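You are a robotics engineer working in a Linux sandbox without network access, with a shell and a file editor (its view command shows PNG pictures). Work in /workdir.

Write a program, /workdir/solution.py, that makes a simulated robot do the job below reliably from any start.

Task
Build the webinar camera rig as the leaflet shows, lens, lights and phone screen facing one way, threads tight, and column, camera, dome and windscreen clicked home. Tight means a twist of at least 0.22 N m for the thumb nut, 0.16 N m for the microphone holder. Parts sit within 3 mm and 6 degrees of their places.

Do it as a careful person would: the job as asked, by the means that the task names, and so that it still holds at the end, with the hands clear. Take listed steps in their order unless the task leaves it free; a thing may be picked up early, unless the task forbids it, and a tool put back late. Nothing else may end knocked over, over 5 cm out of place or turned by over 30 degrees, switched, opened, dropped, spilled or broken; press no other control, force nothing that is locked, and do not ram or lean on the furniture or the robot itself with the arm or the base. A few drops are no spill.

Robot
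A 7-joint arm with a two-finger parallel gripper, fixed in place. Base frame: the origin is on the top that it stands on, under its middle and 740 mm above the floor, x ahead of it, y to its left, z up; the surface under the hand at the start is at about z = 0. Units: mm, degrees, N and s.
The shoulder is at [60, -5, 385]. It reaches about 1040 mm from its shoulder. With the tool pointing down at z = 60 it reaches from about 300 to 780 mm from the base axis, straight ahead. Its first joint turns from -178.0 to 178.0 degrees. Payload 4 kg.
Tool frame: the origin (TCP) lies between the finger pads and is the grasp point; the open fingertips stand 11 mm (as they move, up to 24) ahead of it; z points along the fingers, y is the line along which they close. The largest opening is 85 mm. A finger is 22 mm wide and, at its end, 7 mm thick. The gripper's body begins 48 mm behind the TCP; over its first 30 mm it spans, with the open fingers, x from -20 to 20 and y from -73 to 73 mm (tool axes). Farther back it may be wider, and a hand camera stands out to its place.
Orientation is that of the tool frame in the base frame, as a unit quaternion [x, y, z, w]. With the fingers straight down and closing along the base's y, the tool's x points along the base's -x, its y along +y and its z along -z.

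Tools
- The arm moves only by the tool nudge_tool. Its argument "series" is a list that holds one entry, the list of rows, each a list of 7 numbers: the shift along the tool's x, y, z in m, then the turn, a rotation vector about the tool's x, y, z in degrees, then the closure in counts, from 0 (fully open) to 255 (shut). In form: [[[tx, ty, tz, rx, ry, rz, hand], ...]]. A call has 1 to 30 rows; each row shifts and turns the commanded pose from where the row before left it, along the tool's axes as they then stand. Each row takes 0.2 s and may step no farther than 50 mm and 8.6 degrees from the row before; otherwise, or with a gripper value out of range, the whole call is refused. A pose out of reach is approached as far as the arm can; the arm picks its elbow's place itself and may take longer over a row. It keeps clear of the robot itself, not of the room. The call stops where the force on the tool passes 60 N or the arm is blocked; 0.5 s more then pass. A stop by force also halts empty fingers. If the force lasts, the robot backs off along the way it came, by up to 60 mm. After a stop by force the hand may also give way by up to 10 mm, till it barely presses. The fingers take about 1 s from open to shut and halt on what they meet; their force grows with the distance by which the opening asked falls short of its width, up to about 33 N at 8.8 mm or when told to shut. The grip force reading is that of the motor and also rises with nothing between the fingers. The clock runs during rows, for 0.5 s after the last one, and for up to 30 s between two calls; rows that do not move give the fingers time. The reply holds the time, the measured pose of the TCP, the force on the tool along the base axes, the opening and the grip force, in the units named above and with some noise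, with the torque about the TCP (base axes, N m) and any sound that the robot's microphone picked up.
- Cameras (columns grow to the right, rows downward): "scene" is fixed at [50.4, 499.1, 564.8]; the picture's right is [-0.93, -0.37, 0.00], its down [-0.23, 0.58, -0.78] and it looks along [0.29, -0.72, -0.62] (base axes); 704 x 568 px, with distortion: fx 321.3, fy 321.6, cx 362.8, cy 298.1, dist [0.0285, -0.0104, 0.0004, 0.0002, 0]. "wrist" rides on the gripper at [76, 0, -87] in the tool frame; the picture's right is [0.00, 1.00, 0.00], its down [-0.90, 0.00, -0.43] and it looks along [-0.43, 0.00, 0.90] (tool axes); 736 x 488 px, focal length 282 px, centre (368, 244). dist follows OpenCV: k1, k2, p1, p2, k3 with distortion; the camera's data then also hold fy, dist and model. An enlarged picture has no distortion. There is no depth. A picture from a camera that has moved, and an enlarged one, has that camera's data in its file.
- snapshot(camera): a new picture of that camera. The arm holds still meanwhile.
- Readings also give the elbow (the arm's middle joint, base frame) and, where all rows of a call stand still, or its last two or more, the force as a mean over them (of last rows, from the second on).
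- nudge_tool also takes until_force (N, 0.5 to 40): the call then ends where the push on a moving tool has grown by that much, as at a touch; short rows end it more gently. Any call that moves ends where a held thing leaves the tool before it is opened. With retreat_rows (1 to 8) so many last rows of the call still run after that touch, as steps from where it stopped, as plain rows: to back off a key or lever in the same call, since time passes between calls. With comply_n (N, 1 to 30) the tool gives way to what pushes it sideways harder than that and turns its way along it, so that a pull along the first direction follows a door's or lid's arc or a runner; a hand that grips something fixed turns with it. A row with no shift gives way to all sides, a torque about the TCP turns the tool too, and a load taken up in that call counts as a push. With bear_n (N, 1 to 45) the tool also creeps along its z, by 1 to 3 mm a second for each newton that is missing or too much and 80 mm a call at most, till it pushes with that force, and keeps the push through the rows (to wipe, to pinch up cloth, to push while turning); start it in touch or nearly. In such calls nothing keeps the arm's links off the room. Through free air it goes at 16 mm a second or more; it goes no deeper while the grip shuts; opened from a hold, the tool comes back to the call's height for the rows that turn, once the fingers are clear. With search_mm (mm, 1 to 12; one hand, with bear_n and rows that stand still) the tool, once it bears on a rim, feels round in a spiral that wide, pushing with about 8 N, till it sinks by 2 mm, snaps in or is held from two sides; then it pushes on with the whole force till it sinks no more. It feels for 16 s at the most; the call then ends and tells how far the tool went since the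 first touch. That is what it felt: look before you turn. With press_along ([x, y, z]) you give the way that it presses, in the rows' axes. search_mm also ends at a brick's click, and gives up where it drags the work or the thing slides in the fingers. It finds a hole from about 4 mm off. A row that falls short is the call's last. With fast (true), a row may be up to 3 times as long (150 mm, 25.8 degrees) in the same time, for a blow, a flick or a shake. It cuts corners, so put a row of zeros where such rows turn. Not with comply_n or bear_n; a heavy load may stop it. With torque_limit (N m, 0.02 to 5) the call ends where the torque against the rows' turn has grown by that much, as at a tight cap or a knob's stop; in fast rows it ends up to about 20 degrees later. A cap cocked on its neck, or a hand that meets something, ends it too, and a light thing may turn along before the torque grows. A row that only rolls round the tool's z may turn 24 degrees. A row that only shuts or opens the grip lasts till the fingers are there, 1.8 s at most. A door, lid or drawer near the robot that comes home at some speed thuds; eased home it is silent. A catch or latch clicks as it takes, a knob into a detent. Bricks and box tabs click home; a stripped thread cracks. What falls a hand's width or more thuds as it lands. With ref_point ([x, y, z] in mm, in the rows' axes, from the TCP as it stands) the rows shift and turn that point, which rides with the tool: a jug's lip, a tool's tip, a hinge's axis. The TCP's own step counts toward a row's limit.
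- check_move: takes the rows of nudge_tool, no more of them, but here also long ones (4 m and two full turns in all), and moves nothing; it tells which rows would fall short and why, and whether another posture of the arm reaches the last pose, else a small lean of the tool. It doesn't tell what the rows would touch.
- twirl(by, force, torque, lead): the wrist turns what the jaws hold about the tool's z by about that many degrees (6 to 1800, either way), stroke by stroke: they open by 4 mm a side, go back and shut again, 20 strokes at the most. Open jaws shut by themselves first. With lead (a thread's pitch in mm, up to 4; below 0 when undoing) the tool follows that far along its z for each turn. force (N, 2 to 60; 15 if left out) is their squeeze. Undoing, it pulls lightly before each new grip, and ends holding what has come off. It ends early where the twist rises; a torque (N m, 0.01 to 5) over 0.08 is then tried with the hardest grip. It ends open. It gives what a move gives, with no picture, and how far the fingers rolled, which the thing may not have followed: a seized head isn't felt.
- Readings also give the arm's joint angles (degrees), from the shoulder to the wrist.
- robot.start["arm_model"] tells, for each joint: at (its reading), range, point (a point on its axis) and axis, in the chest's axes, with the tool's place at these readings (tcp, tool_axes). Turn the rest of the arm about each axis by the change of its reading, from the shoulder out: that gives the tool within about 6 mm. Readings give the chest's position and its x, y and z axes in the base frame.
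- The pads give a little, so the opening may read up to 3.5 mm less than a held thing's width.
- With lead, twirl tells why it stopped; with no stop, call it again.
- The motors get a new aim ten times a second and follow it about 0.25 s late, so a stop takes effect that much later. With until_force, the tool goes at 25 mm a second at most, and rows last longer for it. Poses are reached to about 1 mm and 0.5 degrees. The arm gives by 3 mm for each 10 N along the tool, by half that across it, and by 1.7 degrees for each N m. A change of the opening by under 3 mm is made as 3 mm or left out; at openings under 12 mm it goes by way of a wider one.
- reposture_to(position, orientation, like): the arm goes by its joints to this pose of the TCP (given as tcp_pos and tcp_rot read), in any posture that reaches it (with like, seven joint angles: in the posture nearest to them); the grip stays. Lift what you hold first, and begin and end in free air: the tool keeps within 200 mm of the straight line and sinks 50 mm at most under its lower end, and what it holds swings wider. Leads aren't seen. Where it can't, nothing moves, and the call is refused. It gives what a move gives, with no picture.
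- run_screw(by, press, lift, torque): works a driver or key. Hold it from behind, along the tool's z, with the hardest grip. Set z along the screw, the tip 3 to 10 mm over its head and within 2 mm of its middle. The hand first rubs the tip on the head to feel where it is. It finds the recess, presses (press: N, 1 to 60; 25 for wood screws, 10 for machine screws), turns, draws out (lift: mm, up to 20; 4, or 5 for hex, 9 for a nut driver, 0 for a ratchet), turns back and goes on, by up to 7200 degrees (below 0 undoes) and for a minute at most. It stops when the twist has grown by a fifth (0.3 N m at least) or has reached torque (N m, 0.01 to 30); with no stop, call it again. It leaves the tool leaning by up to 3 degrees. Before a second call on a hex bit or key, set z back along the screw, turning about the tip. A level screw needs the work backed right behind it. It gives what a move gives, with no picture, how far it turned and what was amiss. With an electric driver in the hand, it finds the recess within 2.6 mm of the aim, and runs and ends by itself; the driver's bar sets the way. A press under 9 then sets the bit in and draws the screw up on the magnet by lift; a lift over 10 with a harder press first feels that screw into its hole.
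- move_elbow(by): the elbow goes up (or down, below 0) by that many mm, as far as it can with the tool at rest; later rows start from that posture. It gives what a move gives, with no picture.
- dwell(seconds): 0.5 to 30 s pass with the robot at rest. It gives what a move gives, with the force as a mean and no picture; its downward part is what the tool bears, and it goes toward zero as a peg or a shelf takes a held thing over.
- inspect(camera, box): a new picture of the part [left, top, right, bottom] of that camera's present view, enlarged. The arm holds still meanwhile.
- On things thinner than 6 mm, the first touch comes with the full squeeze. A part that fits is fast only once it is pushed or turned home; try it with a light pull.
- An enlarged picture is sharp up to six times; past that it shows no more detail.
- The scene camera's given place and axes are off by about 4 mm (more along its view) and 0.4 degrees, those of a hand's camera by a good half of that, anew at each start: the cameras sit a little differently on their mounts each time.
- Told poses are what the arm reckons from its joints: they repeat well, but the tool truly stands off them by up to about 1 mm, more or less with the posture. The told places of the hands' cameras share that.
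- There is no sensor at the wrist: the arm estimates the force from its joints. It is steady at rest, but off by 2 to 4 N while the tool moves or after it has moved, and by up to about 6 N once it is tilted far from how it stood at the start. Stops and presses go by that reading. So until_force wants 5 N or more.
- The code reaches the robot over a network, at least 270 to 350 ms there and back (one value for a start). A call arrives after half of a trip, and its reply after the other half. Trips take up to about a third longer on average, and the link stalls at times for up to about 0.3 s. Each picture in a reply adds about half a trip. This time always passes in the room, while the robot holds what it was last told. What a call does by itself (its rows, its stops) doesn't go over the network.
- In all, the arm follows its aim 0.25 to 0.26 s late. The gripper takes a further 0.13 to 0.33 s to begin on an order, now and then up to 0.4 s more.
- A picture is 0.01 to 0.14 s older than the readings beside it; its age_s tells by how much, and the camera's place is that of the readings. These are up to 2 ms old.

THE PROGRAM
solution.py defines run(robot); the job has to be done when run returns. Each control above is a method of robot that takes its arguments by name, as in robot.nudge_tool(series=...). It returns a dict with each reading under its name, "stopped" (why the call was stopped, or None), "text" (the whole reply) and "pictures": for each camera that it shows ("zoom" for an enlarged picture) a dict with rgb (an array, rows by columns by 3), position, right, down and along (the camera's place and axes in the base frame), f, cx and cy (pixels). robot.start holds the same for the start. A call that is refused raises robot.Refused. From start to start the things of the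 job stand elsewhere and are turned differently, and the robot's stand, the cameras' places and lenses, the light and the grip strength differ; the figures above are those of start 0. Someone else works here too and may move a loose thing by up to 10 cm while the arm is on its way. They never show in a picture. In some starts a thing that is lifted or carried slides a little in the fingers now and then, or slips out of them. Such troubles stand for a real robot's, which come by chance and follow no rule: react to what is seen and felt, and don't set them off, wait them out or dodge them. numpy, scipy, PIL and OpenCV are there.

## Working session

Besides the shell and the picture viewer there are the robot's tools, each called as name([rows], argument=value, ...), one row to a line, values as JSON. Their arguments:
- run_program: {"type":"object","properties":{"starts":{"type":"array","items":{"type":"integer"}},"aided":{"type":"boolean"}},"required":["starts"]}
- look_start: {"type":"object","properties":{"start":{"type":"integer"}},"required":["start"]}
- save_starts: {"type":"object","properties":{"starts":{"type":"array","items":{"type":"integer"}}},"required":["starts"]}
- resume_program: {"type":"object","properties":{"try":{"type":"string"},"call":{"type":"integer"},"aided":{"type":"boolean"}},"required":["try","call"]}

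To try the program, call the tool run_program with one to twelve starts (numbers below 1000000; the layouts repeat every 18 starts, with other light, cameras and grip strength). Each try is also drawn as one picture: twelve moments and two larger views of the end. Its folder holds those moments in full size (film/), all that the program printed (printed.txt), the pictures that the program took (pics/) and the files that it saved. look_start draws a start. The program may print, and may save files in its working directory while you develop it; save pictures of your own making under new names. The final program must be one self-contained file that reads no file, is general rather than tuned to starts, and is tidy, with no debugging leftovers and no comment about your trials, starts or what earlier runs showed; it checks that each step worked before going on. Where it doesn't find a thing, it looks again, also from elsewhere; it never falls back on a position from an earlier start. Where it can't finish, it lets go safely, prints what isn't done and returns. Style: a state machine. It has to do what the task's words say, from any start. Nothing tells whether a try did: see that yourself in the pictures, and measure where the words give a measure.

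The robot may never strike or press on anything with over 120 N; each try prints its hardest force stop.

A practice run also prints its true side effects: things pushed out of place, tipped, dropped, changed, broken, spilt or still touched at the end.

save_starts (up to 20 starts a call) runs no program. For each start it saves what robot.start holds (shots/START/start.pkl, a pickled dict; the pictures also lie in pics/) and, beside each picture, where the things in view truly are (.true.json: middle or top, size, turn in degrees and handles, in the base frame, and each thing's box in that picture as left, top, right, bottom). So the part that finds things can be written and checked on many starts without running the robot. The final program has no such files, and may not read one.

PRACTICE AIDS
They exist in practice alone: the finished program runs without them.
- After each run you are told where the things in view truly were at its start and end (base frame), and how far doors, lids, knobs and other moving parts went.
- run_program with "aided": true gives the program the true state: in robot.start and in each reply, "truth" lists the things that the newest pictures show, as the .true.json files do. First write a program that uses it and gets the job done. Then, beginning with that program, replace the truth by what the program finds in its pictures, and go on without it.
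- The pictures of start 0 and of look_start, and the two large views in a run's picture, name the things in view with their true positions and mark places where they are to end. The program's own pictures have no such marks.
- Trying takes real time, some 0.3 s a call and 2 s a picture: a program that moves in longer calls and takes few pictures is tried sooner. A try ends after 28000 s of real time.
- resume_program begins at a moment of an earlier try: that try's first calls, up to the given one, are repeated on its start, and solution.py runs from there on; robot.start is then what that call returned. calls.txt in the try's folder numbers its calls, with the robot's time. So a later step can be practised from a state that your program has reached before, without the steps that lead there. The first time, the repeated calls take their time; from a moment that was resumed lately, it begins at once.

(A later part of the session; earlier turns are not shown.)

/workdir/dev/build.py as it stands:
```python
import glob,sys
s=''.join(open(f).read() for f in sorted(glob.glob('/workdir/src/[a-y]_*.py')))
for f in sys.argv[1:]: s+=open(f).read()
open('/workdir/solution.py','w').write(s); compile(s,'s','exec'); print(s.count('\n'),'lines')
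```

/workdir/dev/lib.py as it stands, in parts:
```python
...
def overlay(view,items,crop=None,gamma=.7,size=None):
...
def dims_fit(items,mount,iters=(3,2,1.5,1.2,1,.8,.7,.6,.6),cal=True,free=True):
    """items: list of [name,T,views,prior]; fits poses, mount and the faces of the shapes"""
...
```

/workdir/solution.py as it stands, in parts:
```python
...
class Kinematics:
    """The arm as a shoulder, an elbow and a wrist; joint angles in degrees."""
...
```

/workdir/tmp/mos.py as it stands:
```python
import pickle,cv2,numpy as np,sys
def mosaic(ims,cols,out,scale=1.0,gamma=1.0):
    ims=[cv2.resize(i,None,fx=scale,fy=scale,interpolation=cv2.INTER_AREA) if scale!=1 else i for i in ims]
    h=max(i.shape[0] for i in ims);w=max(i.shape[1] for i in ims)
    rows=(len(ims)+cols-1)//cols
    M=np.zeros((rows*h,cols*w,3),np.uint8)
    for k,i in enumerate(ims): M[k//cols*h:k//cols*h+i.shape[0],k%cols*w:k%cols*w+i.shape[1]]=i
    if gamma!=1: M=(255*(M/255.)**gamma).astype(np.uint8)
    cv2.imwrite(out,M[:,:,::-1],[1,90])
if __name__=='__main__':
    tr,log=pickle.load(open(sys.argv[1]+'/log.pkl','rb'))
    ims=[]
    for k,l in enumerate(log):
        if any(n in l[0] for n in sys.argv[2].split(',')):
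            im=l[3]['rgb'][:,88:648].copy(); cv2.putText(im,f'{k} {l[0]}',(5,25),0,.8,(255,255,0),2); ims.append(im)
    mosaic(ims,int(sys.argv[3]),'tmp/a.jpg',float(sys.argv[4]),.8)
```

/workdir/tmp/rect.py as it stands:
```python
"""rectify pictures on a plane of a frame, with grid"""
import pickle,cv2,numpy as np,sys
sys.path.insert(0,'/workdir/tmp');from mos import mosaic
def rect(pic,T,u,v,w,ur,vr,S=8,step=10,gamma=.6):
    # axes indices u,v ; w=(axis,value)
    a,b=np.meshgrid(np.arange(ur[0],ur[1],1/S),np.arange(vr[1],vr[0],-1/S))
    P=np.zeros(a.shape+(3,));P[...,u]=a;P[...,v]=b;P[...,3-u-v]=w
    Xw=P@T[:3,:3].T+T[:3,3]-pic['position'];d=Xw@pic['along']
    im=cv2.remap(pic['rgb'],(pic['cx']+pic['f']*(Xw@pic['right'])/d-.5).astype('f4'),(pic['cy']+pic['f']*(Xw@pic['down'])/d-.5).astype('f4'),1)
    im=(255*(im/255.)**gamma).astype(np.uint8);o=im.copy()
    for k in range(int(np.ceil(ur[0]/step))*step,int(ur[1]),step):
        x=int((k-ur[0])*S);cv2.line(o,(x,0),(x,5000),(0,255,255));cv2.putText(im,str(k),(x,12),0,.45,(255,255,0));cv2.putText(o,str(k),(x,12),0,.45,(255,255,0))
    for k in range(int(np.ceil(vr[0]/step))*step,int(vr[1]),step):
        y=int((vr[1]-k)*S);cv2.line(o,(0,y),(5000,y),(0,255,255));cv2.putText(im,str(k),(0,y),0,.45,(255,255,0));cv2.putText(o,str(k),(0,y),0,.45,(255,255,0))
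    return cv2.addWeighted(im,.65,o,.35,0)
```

run_program(starts=[0,1,2,3,4,5,6,7,8], aided=true)

```text
start 0: the program ran to its end; ended at 28 s after 24 calls; force stops 0; side effects: none; picture: runs/008_start0/film.png
truly, at the start (base frame, mm): crossbar middle [564.0, 82.0, 29.0], turned 135.0 degrees; thick washer middle [700.0, -50.0, 19.0], turned 135.0 degrees; video light middle [396.0, 141.0, 28.0], turned -115.0 degrees; diffuser middle [421.0, 237.0, 41.0], turned 135.0 degrees; video light middle [331.0, 233.0, 20.0], turned -128.0 degrees; diffuser middle [343.0, 315.0, 41.0], turned 135.0 degrees; pencil microphone middle [769.0, -177.0, 52.0], turned -178.0 degrees; phone cradle middle [276.0, 92.0, 25.0], turned 135.0 degrees; pink phone middle [198.0, 170.0, 75.0], turned 135.0 degrees; square column middle [722.0, -275.0, 23.0], turned -131.0 degrees; thumb nut middle [544.0, -232.0, 17.0], turned 139.0 degrees; small camera middle [643.0, -357.0, 36.0], turned 124.0 degrees; signal dome middle [607.0, -249.0, 17.0], turned -82.0 degrees; microphone holder middle [653.0, -166.0, 28.0], turned 106.0 degrees; foam windscreen middle [798.0, -214.0, 29.0], turned -140.0 degrees; rig leaflet middle [278.0, -250.0, 133.0], turned 137.0 degrees
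truly, at the end (base frame, mm): crossbar middle [564.0, 82.0, 29.0], turned 135.0 degrees; thick washer middle [700.0, -50.0, 19.0], turned 135.0 degrees; video light middle [396.0, 141.0, 28.0], turned -115.0 degrees; diffuser middle [421.0, 237.0, 41.0], turned 135.0 degrees; video light middle [331.0, 233.0, 20.0], turned -128.0 degrees; diffuser middle [343.0, 315.0, 41.0], turned 135.0 degrees; pencil microphone middle [769.0, -177.0, 52.0], turned -178.0 degrees; phone cradle middle [276.0, 92.0, 25.0], turned 135.0 degrees; pink phone middle [198.0, 170.0, 75.0], turned 135.0 degrees; square column middle [722.0, -275.0, 23.0], turned -131.0 degrees; thumb nut middle [544.0, -232.0, 17.0], turned 139.0 degrees; small camera middle [643.0, -357.0, 36.0], turned 124.0 degrees; signal dome middle [607.0, -249.0, 17.0], turned -82.0 degrees; microphone holder middle [653.0, -166.0, 28.0], turned 106.0 degrees; foam windscreen middle [798.0, -214.0, 29.0], turned -140.0 degrees; red lead middle [12.0, 370.0, 3.0]

start 1: the program ran to its end; ended at 32 s after 24 calls; force stops 0; side effects: none; picture: runs/008_start1/film.png
truly, at the start (base frame, mm): crossbar middle [290.0, 507.0, 29.0], turned 180.0 degrees; thick washer middle [480.0, 510.0, 19.0], turned 180.0 degrees; video light middle [28.0, 577.0, 17.0], turned -153.0 degrees; diffuser middle [80.0, 515.0, 41.0], turned 180.0 degrees; video light middle [51.0, 390.0, 20.0], turned -12.0 degrees; diffuser middle [-30.0, 515.0, 41.0], turned 180.0 degrees; pencil microphone middle [313.0, 241.0, 52.0], turned 103.0 degrees; phone cradle middle [80.0, 310.0, 25.0], turned 180.0 degrees; pink phone middle [-30.0, 310.0, 75.0], turned 180.0 degrees; square column middle [574.0,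 556.0, 19.0], turned 90.0 degrees; thumb nut middle [712.0, 530.0, 10.0], turned 92.0 degrees; small camera middle [716.0, 436.0, 28.0], turned 29.0 degrees; signal dome middle [551.0, 461.0, 17.0], turned 70.0 degrees; microphone holder middle [550.0, 357.0, 28.0], turned -140.0 degrees; foam windscreen middle [679.0, 307.0, 29.0], turned -102.0 degrees; rig parts board middle [290.0, 395.0, 15.0], turned 180.0 degrees
truly, at the end (base frame, mm): crossbar middle [290.0, 507.0, 29.0], turned 180.0 degrees; thick washer middle [480.0, 510.0, 19.0], turned 180.0 degrees; video light middle [28.0, 577.0, 17.0], turned -153.0 degrees; diffuser middle [80.0, 515.0, 41.0], turned 180.0 degrees; video light middle [51.0, 390.0, 20.0], turned -12.0 degrees; diffuser middle [-30.0, 515.0, 41.0], turned 180.0 degrees; pencil microphone middle [313.0, 241.0, 52.0], turned 103.0 degrees; phone cradle middle [80.0, 310.0, 25.0], turned 180.0 degrees; pink phone middle [-30.0, 310.0, 75.0], turned 180.0 degrees; square column middle [574.0, 556.0, 19.0], turned 90.0 degrees; thumb nut middle [712.0, 530.0, 10.0], turned 92.0 degrees; small camera middle [716.0, 436.0, 28.0], turned 29.0 degrees; signal dome middle [551.0, 461.0, 17.0], turned 70.0 degrees; microphone holder middle [550.0, 357.0, 28.0], turned -140.0 degrees; foam windscreen middle [679.0, 307.0, 29.0], turned -102.0 degrees; rig leaflet middle [365.0, 68.0, 133.0], turned 168.0 degrees

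start 2: the program ran to its end; ended at 30 s after 24 calls; force stops 0; side effects: none; picture: runs/008_start2/film.png
truly, at the start (base frame, mm): crossbar middle [290.0, 457.0, 29.0], turned 180.0 degrees; thick washer middle [480.0, 460.0, 19.0], turned 180.0 degrees; video light middle [80.0, 375.0, 46.0], turned 180.0 degrees; diffuser middle [80.0, 465.0, 41.0], turned 180.0 degrees; video light middle [-116.0, 451.0, 20.0], turned -3.0 degrees; diffuser middle [-30.0, 465.0, 41.0], turned 180.0 degrees; pencil microphone middle [627.0, 448.0, 52.0], turned -73.0 degrees; phone cradle middle [73.0, 292.0, 25.0], turned 135.0 degrees; pink phone middle [-30.0, 260.0, 75.0], turned 180.0 degrees; square column middle [493.0, 217.0, 23.0], turned -174.0 degrees; thumb nut middle [678.0, 417.0, 17.0], turned 22.0 degrees; small camera middle [535.0, 395.0, 36.0], turned -88.0 degrees; signal dome middle [465.0, 170.0, 9.0], turned -1.0 degrees; microphone holder middle [572.0, 194.0, 28.0], turned -93.0 degrees; foam windscreen middle [731.0, 520.0, 18.0], turned 89.0 degrees; rig base middle [290.0, 300.0, 26.0], turned 180.0 degrees
truly, at the end (base frame, mm): crossbar middle [290.0, 457.0, 29.0], turned 180.0 degrees; thick washer middle [480.0, 460.0, 19.0], turned 180.0 degrees; video light middle [80.0, 375.0, 46.0], turned 180.0 degrees; diffuser middle [80.0, 465.0, 41.0], turned 180.0 degrees; video light middle [-116.0, 451.0, 20.0], turned -3.0 degrees; diffuser middle [-30.0, 465.0, 41.0], turned 180.0 degrees; pencil microphone middle [627.0, 448.0, 52.0], turned -73.0 degrees; phone cradle middle [73.0, 292.0, 25.0], turned 135.0 degrees; pink phone middle [-30.0, 260.0, 75.0], turned 180.0 degrees; square column middle [493.0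, 217.0, 23.0], turned -174.0 degrees; thumb nut middle [678.0, 417.0, 17.0], turned 22.0 degrees; small camera middle [535.0, 395.0, 36.0], turned -88.0 degrees; signal dome middle [465.0, 170.0, 9.0], turned -1.0 degrees; microphone holder middle [572.0, 194.0, 28.0], turned -93.0 degrees; foam windscreen middle [731.0, 520.0, 18.0], turned 89.0 degrees; rig base middle [290.0, 300.0, 26.0], turned 180.0 degrees

start 3: the program ran to its end; ended at 30 s after 23 calls; force stops 0; side effects: none; picture: runs/008_start3/film.png
truly, at the start (base frame, mm): crossbar middle [290.0, 457.0, 29.0], turned 180.0 degrees; thick washer middle [480.0, 460.0, 19.0], turned 180.0 degrees; video light middle [106.0, 413.0, 20.0], turned 104.0 degrees; diffuser middle [80.0, 465.0, 41.0], turned 180.0 degrees; video light middle [-109.0, 486.0, 20.0], turned -95.0 degrees; diffuser middle [-30.0, 465.0, 41.0], turned 180.0 degrees; pencil microphone middle [480.0, 324.0, 52.0], turned -69.0 degrees; phone cradle middle [81.0, 308.0, 25.0], turned -42.0 degrees; pink phone middle [-30.0, 260.0, 75.0], turned 180.0 degrees; square column middle [565.0, 481.0, 22.0], turned 124.0 degrees; thumb nut middle [672.0, 252.0, 17.0], turned 136.0 degrees; small camera middle [570.0, 192.0, 36.0], turned 163.0 degrees; signal dome middle [472.0, 192.0, 17.0], turned -114.0 degrees; microphone holder middle [624.0, 521.0, 25.0], turned -86.0 degrees; foam windscreen middle [539.0, 423.0, 29.0], turned 85.0 degrees; rig base middle [290.0, 300.0, 26.0], turned 180.0 degrees
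truly, at the end (base frame, mm): crossbar middle [290.0, 457.0, 29.0], turned 180.0 degrees; thick washer middle [480.0, 460.0, 19.0], turned 180.0 degrees; diffuser middle [80.0, 465.0, 41.0], turned 180.0 degrees; video light middle [-109.0, 486.0, 20.0], turned -95.0 degrees; diffuser middle [-30.0, 465.0, 41.0], turned 180.0 degrees; pencil microphone middle [480.0, 324.0, 52.0], turned -69.0 degrees; phone cradle middle [81.0, 308.0, 25.0], turned -42.0 degrees; pink phone middle [-30.0, 260.0, 75.0], turned 180.0 degrees; square column middle [565.0, 481.0, 22.0], turned 124.0 degrees; thumb nut middle [672.0, 252.0, 17.0], turned 136.0 degrees; small camera middle [570.0, 192.0, 36.0], turned 163.0 degrees; signal dome middle [472.0, 192.0, 17.0], turned -114.0 degrees; microphone holder middle [624.0, 521.0, 25.0], turned -86.0 degrees; foam windscreen middle [539.0, 423.0, 29.0], turned 85.0 degrees; rig parts board middle [290.0, 345.0, 15.0], turned 180.0 degrees; rig base middle [290.0, 300.0, 26.0], turned 180.0 degrees

start 4: the program ran to its end; ended at 31 s after 24 calls; force stops 0; side effects: none; picture: runs/008_start4/film.png
truly, at the start (base frame, mm): crossbar middle [507.0, 310.0, 29.0], turned 90.0 degrees; thick washer middle [510.0, 120.0, 19.0], turned 90.0 degrees; video light middle [425.0, 520.0, 46.0], turned 90.0 degrees; diffuser middle [515.0, 520.0, 41.0], turned 90.0 degrees; video light middle [474.0, 687.0, 20.0], turned -84.0 degrees; diffuser middle [515.0, 630.0, 41.0], turned 90.0 degrees; pencil microphone middle [496.0, -86.0, 52.0], turned 115.0 degrees; phone cradle middle [351.0, 528.0, 25.0], turned -42.0 degrees; pink phone middle [310.0, 630.0, 75.0], turned 90.0 degrees; square column middle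 [331.0, -129.0, 15.0], turned -89.0 degrees; thumb nut middle [570.0, 54.0, 10.0], turned 37.0 degrees; small camera middle [235.0, 35.0, 36.0], turned -128.0 degrees; signal dome middle [400.0, 55.0, 17.0], turned 179.0 degrees; microphone holder middle [408.0, -39.0, 28.0], turned 64.0 degrees; foam windscreen middle [261.0, -46.0, 29.0], turned 71.0 degrees; rig parts board middle [395.0, 310.0, 15.0], turned 90.0 degrees
truly, at the end (base frame, mm): crossbar middle [507.0, 310.0, 29.0], turned 90.0 degrees; thick washer middle [510.0, 120.0, 19.0], turned 90.0 degrees; video light middle [425.0, 520.0, 46.0], turned 90.0 degrees; diffuser middle [515.0, 520.0, 41.0], turned 90.0 degrees; video light middle [474.0, 687.0, 20.0], turned -84.0 degrees; diffuser middle [515.0, 630.0, 41.0], turned 90.0 degrees; pencil microphone middle [496.0, -86.0, 52.0], turned 115.0 degrees; phone cradle middle [351.0, 528.0, 25.0], turned -42.0 degrees; pink phone middle [310.0, 630.0, 75.0], turned 90.0 degrees; square column middle [331.0, -129.0, 15.0], turned -89.0 degrees; thumb nut middle [570.0, 54.0, 10.0], turned 37.0 degrees; small camera middle [235.0, 35.0, 36.0], turned -128.0 degrees; signal dome middle [400.0, 55.0, 17.0], turned 179.0 degrees; microphone holder middle [408.0, -39.0, 28.0], turned 64.0 degrees; foam windscreen middle [261.0, -46.0, 29.0], turned 71.0 degrees; rig base middle [350.0, 310.0, 26.0], turned 90.0 degrees

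start 5: the program ran to its end; ended at 28 s after 23 calls; force stops 0; side effects: none; picture: runs/008_start5/film.png
truly, at the start (base frame, mm): crossbar middle [340.0, 457.0, 29.0], turned 180.0 degrees; thick washer middle [530.0, 460.0, 19.0], turned 180.0 degrees; video light middle [231.0, 221.0, 36.0], turned 5.0 degrees; diffuser middle [130.0, 465.0, 41.0], turned 180.0 degrees; video light middle [81.0, 333.0, 20.0], turned -126.0 degrees; diffuser middle [20.0, 465.0, 41.0], turned 180.0 degrees; pencil microphone middle [681.0, 414.0, 52.0], turned -118.0 degrees; phone cradle middle [69.0, 545.0, 12.0], turned 8.0 degrees; pink phone middle [20.0, 260.0, 75.0], turned 180.0 degrees; square column middle [526.0, 300.0, 23.0], turned 39.0 degrees; thumb nut middle [509.0, 197.0, 17.0], turned -69.0 degrees; small camera middle [592.0, 228.0, 36.0], turned -153.0 degrees; signal dome middle [648.0, 298.0, 17.0], turned 167.0 degrees; microphone holder middle [712.0, 227.0, 28.0], turned -101.0 degrees; foam windscreen middle [692.0, 469.0, 29.0], turned 173.0 degrees; rig parts board middle [340.0, 345.0, 15.0], turned 180.0 degrees
truly, at the end (base frame, mm): crossbar middle [340.0, 457.0, 29.0], turned 180.0 degrees; thick washer middle [530.0, 460.0, 19.0], turned 180.0 degrees; video light middle [231.0, 221.0, 36.0], turned 5.0 degrees; diffuser middle [130.0, 465.0, 41.0], turned 180.0 degrees; video light middle [81.0, 333.0, 20.0], turned -126.0 degrees; diffuser middle [20.0, 465.0, 41.0], turned 180.0 degrees; pencil microphone middle [681.0, 414.0, 52.0], turned -118.0 degrees; phone cradle middle [69.0, 545.0, 12.0], turned 8.0 degrees; pink phone middle [20.0, 260.0, 75.0], turned 180.0 degrees; square column middle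 [526.0, 300.0, 23.0], turned 39.0 degrees; thumb nut middle [509.0, 197.0, 17.0], turned -69.0 degrees; small camera middle [592.0, 228.0, 36.0], turned -153.0 degrees; signal dome middle [648.0, 298.0, 17.0], turned 167.0 degrees; microphone holder middle [712.0, 227.0, 28.0], turned -101.0 degrees; foam windscreen middle [692.0, 469.0, 29.0], turned 173.0 degrees; rig parts board middle [340.0, 345.0, 15.0], turned 180.0 degrees

start 6: the program ran to its end; ended at 34 s after 24 calls; force stops 0; side effects: none; picture: runs/008_start6/film.png
truly, at the start (base frame, mm): crossbar middle [390.0, 457.0, 29.0], turned 180.0 degrees; thick washer middle [580.0, 460.0, 19.0], turned 180.0 degrees; video light middle [219.0, 386.0, 29.0], turned -105.0 degrees; diffuser middle [180.0, 465.0, 41.0], turned 180.0 degrees; video light middle [107.0, 394.0, 27.0], turned 96.0 degrees; diffuser middle [70.0, 465.0, 41.0], turned 180.0 degrees; pencil microphone middle [523.0, 139.0, 25.0], turned 125.0 degrees; phone cradle middle [-32.0, 362.0, 23.0], turned 12.0 degrees; pink phone middle [70.0, 260.0, 75.0], turned 180.0 degrees; square column middle [666.0, 500.0, 21.0], turned 102.0 degrees; thumb nut middle [811.0, 439.0, 10.0], turned -55.0 degrees; small camera middle [658.0, 206.0, 36.0], turned 121.0 degrees; signal dome middle [578.0, 324.0, 17.0], turned -119.0 degrees; microphone holder middle [700.0, 333.0, 28.0], turned -32.0 degrees; foam windscreen middle [757.0, 254.0, 29.0], turned 38.0 degrees; rig leaflet middle [455.0, 8.0, 133.0], turned -174.0 degrees
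truly, at the end (base frame, mm): crossbar middle [390.0, 457.0, 29.0], turned 180.0 degrees; thick washer middle [580.0, 460.0, 19.0], turned 180.0 degrees; video light middle [219.0, 386.0, 29.0], turned -105.0 degrees; diffuser middle [180.0, 465.0, 41.0], turned 180.0 degrees; video light middle [107.0, 394.0, 27.0], turned 96.0 degrees; diffuser middle [70.0, 465.0, 41.0], turned 180.0 degrees; pencil microphone middle [523.0, 139.0, 25.0], turned 125.0 degrees; phone cradle middle [-32.0, 362.0, 23.0], turned 12.0 degrees; pink phone middle [70.0, 260.0, 75.0], turned 180.0 degrees; square column middle [666.0, 500.0, 21.0], turned 102.0 degrees; thumb nut middle [811.0, 439.0, 10.0], turned -55.0 degrees; small camera middle [658.0, 206.0, 36.0], turned 121.0 degrees; signal dome middle [578.0, 324.0, 17.0], turned -119.0 degrees; microphone holder middle [700.0, 333.0, 28.0], turned -32.0 degrees; foam windscreen middle [757.0, 254.0, 29.0], turned 38.0 degrees; red lead middle [-203.0, 270.0, 3.0]

start 7: the program ran to its end; ended at 32 s after 23 calls; force stops 0; side effects: none; picture: runs/008_start7/film.png
truly, at the start (base frame, mm): crossbar middle [578.0, -139.0, 29.0], turned 45.0 degrees; thick washer middle [445.0, -276.0, 19.0], turned 45.0 degrees; video light middle [806.0, 220.0, 19.0], turned -134.0 degrees; diffuser middle [732.0, 3.0, 41.0], turned 45.0 degrees; video light middle [753.0, 116.0, 33.0], turned -45.0 degrees; diffuser middle [810.0, 81.0, 41.0], turned 45.0 degrees; pencil microphone middle [242.0, -242.0, 52.0], turned 43.0 degrees; phone cradle middle [588.0, 124.0, 25.0], turned 61.0 degrees; pink phone middle [665.0, 226.0, 75.0], turned 45.0 degrees; square column middle [352.0, -149.0, 23.0],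 turned 130.0 degrees; thumb nut middle [259.0, -339.0, 17.0], turned -179.0 degrees; small camera middle [198.0, -142.0, 36.0], turned -15.0 degrees; signal dome middle [331.0, -405.0, 17.0], turned 49.0 degrees; microphone holder middle [268.0, -88.0, 28.0], turned -162.0 degrees; foam windscreen middle [386.0, -252.0, 29.0], turned 147.0 degrees; rig leaflet middle [314.0, 198.0, 133.0], turned 36.0 degrees
truly, at the end (base frame, mm): crossbar middle [578.0, -139.0, 29.0], turned 45.0 degrees; thick washer middle [445.0, -276.0, 19.0], turned 45.0 degrees; video light middle [806.0, 220.0, 19.0], turned -134.0 degrees; video light middle [753.0, 116.0, 33.0], turned -45.0 degrees; pencil microphone middle [242.0, -242.0, 52.0], turned 43.0 degrees; phone cradle middle [588.0, 124.0, 25.0], turned 61.0 degrees; pink phone middle [665.0, 226.0, 75.0], turned 45.0 degrees; square column middle [352.0, -149.0, 23.0], turned 130.0 degrees; thumb nut middle [259.0, -339.0, 17.0], turned -179.0 degrees; small camera middle [198.0, -142.0, 36.0], turned -15.0 degrees; signal dome middle [331.0, -405.0, 17.0], turned 49.0 degrees; microphone holder middle [268.0, -88.0, 28.0], turned -162.0 degrees; foam windscreen middle [386.0, -252.0, 29.0], turned 147.0 degrees; rig parts board middle [498.0, -60.0, 15.0], turned 45.0 degrees; rig base middle [467.0, -28.0, 26.0], turned 45.0 degrees

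start 8: the program ran to its end; ended at 32 s after 24 calls; force stops 0; side effects: none; picture: runs/008_start8/film.png
truly, at the start (base frame, mm): crossbar middle [507.0, 310.0, 29.0], turned 90.0 degrees; thick washer middle [510.0, 120.0, 19.0], turned 90.0 degrees; video light middle [573.0, 519.0, 18.0], turned 72.0 degrees; diffuser middle [515.0, 520.0, 41.0], turned 90.0 degrees; video light middle [360.0, 619.0, 20.0], turned 103.0 degrees; diffuser middle [515.0, 630.0, 41.0], turned 90.0 degrees; pencil microphone middle [237.0, 248.0, 52.0], turned 151.0 degrees; phone cradle middle [420.0, 730.0, 23.0], turned 29.0 degrees; pink phone middle [310.0, 630.0, 75.0], turned 90.0 degrees; square column middle [479.0, -5.0, 24.0], turned -29.0 degrees; thumb nut middle [339.0, 21.0, 17.0], turned -23.0 degrees; small camera middle [224.0, 25.0, 28.0], turned 108.0 degrees; signal dome middle [405.0, -54.0, 17.0], turned -132.0 degrees; microphone holder middle [349.0, 97.0, 28.0], turned 136.0 degrees; foam windscreen middle [572.0, -71.0, 25.0], turned -84.0 degrees; rig base middle [350.0, 310.0, 26.0], turned 90.0 degrees
truly, at the end (base frame, mm): crossbar middle [507.0, 310.0, 29.0], turned 90.0 degrees; thick washer middle [510.0, 120.0, 19.0], turned 90.0 degrees; video light middle [573.0, 519.0, 18.0], turned 72.0 degrees; diffuser middle [515.0, 520.0, 41.0], turned 90.0 degrees; video light middle [360.0, 619.0, 20.0], turned 103.0 degrees; diffuser middle [515.0, 630.0, 41.0], turned 90.0 degrees; pencil microphone middle [237.0, 248.0, 52.0], turned 151.0 degrees; phone cradle middle [420.0, 730.0, 23.0], turned 29.0 degrees; pink phone middle [310.0, 630.0, 75.0], turned 90.0 degrees; square column middle [479.0, -5.0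, 24.0], turned -29.0 degrees; thumb nut middle [339.0, 21.0, 17.0], turned -23.0 degrees; small camera middle [224.0, 25.0, 28.0], turned 108.0 degrees; signal dome middle [405.0, -54.0, 17.0], turned -132.0 degrees; microphone holder middle [349.0, 97.0, 28.0], turned 136.0 degrees; foam windscreen middle [572.0, -71.0, 25.0], turned -84.0 degrees; rig base middle [350.0, 310.0, 26.0], turned 90.0 degrees
```

```bash
cd /workdir; ls -la --time-style=full-iso runs/008*/solution.py runs/008*/log.pkl | awk '{print $7,$9}'; cat runs/008_start0/o.txt
```

```text
16:00:16.273594693 runs/008_start0/log.pkl
15:59:23.833433655 runs/008_start0/solution.py
15:59:47.581593321 runs/008_start1/log.pkl
15:58:47.048043581 runs/008_start1/solution.py
15:59:44.325593166 runs/008_start2/log.pkl
15:58:47.284178913 runs/008_start2/solution.py
15:59:43.905593146 runs/008_start3/log.pkl
15:58:47.201524889 runs/008_start3/solution.py
16:00:17.313594743 runs/008_start4/log.pkl
15:59:24.680239947 runs/008_start4/solution.py
15:59:40.461592981 runs/008_start5/log.pkl
15:58:46.997590425 runs/008_start5/solution.py
16:00:13.485594560 runs/008_start6/log.pkl
15:59:22.503034743 runs/008_start6/solution.py
16:00:43.397595990 runs/008_start7/log.pkl
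15:59:57.076121111 runs/008_start7/solution.py
16:00:18.553594802 runs/008_start8/log.pkl
15:59:25.391997848 runs/008_start8/solution.py
(-290, 0) 1.6 1.9 5.2 1.1 [  -6.8   50.3   33.    47.   -26.9   84.3 -135.5] 507.9 [736 878] 13.0
(-290, 0) 5.3 3.0 6.1 1.3 [  28.1   66.6   38.9   41.5    3.5   85.7 -117.3] 517.4 [736 895] 31.0
(-290, 0) 9.1 3.4 8.3 1.4 [-41.2  63.4   6.3  28.  -33.5  98.8 -56.9] 507.9 [736 878] 38.0
(0, 0) 12.8 2.6 5.9 1.6 [  15.3   33.2   20.9   92.   -13.2   62.6 -109.4] 580.8 [736 936] 9.0
(0, 0) 15.8 1.9 4.6 1.7 [  54.6   56.4   29.8   76.8    7.2   74.7 -143.6] 525.3 [736 909] 31.0
(300, -10) 19.2 2.3 5.4 1.9 [  79.4   21.6   21.4  104.     2.2   64.7 -149.5] 513.6 [736 888] 5.0
(300, -10) 22.3 2.0 5.7 2.0 [ 25.4  45.5  14.4  75.5 -23.   92.  -91.9] 588.1 [736 936] 37.0
(300, -10) 26.6 3.5 7.3 2.2 [ 58.1  46.2  -4.4  69.5   8.9  94.3 -53.6] 568.7 [736 935] 35.0
```

```bash
cd /workdir && ls -la . src dev tmp runs && wc -l src/*
```

```text
.:
total 84
drwxr-xr-x  9 agent agent  4096 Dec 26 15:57 .
drwxr-xr-x 22 root  root   4096 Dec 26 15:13 ..
drwxr-xr-x  2 agent agent  4096 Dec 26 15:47 dev
drwxr-xr-x  2 agent agent  4096 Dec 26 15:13 pics
drwxr-xr-x 19 agent agent  4096 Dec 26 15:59 runs
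drwxr-xr-x 20 agent agent  4096 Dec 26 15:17 shots
-rw-r--r--  1 agent agent 44660 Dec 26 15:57 solution.py
drwxr-xr-x  2 agent agent  4096 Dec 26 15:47 src
drwxr-xr-x  3 agent agent  4096 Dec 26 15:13 start0
drwxr-xr-x  2 agent agent  4096 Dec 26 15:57 tmp

dev:
total 32
drwxr-xr-x 2 agent agent 4096 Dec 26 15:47 .
drwxr-xr-x 9 agent agent 4096 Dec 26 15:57 ..
-rw-r--r-- 1 agent agent 1267 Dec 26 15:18 base0.py
-rw-r--r-- 1 agent agent  232 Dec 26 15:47 build.py
-rw-r--r-- 1 agent agent 2673 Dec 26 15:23 kin0.py
-rw-r--r-- 1 agent agent 4276 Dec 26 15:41 lib.py
-rw-r--r-- 1 agent agent 1621 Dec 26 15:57 t_collect.py

runs:
total 76
drwxr-xr-x 19 agent agent 4096 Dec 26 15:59 .
drwxr-xr-x  9 agent agent 4096 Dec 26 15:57 ..
drwxr-xr-x  4 agent agent 4096 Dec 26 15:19 002_start13
drwxr-xr-x  4 agent agent 4096 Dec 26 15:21 003_start13
drwxr-xr-x  4 agent agent 4096 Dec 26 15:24 004_start12
drwxr-xr-x  4 agent agent 4096 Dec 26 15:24 004_start6
drwxr-xr-x  4 agent agent 4096 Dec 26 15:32 005_start12
drwxr-xr-x  4 agent agent 4096 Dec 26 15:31 005_start6
drwxr-xr-x  4 agent agent 4096 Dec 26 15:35 006_start13
drwxr-xr-x  4 agent agent 4096 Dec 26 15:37 007_start13
drwxr-xr-x  4 agent agent 4096 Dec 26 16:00 008_start0
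drwxr-xr-x  4 agent agent 4096 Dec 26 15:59 008_start1
drwxr-xr-x  4 agent agent 4096 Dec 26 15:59 008_start2
drwxr-xr-x  4 agent agent 4096 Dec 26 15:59 008_start3
drwxr-xr-x  4 agent agent 4096 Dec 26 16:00 008_start4
drwxr-xr-x  4 agent agent 4096 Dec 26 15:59 008_start5
drwxr-xr-x  4 agent agent 4096 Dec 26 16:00 008_start6
drwxr-xr-x  4 agent agent 4096 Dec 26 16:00 008_start7
drwxr-xr-x  4 agent agent 4096 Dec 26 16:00 008_start8

src:
total 68
drwxr-xr-x 2 agent agent  4096 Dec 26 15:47 .
drwxr-xr-x 9 agent agent  4096 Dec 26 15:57 ..
-rw-r--r-- 1 agent agent  2659 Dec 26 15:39 a_geometry.py
-rw-r--r-- 1 agent agent  8325 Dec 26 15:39 b_solids.py
-rw-r--r-- 1 agent agent  2618 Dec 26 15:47 c_parts.py
-rw-r--r-- 1 agent agent  1348 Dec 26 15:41 d_hand.py
-rw-r--r-- 1 agent agent  7249 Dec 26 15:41 e_views.py
-rw-r--r-- 1 agent agent  4724 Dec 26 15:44 g_arm.py
-rw-r--r-- 1 agent agent  3418 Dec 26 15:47 h_room.py
-rw-r--r-- 1 agent agent 12698 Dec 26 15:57 i_motion.py

tmp:
total 25072
drwxr-xr-x 2 agent agent     4096 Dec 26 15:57 .
drwxr-xr-x 9 agent agent     4096 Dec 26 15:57 ..
-rw-r--r-- 1 agent agent   360466 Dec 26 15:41 a.jpg
-rw-r--r-- 1 agent agent   251738 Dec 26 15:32 b.jpg
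-rw-r--r-- 1 agent agent      710 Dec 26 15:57 d1.py
-rw-r--r-- 1 agent agent     1634 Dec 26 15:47 fake.py
-rw-r--r-- 1 agent agent      995 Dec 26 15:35 g.py
-rw-r--r-- 1 agent agent      583 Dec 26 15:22 k.py
-rw-r--r-- 1 agent agent      930 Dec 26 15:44 k2.py
-rw-r--r-- 1 agent agent  3386506 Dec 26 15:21 leaf.png
-rw-r--r-- 1 agent agent 17720617 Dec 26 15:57 log.pkl
-rw-r--r-- 1 agent agent      721 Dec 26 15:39 m1.py
-rw-r--r-- 1 agent agent     1562 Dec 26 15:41 m2.py
-rw-r--r-- 1 agent agent      892 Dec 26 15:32 mos.py
-rw-r--r-- 1 agent agent      754 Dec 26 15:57 o.txt
-rw-r--r-- 1 agent agent      934 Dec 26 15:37 pl.py
-rw-r--r-- 1 agent agent     1141 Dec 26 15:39 rect.py
-rw-r--r-- 1 agent agent   683028 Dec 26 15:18 sc0.jpg
-rw-r--r-- 1 agent agent   656241 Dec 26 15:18 sc1.jpg
-rw-r--r-- 1 agent agent   631903 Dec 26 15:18 sc2.jpg
-rw-r--r-- 1 agent agent      757 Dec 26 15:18 tr.py
-rw-r--r-- 1 agent agent   666006 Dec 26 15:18 wr0.jpg
-rw-r--r-- 1 agent agent   661986 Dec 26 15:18 wr1.jpg
-rw-r--r-- 1 agent agent   576875 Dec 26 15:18 wr2.jpg
   90 src/a_geometry.py
  174 src/b_solids.py
   43 src/c_parts.py
   35 src/d_hand.py
  158 src/e_views.py
   92 src/g_arm.py
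   70 src/h_room.py
  246 src/i_motion.py
  908 total
```

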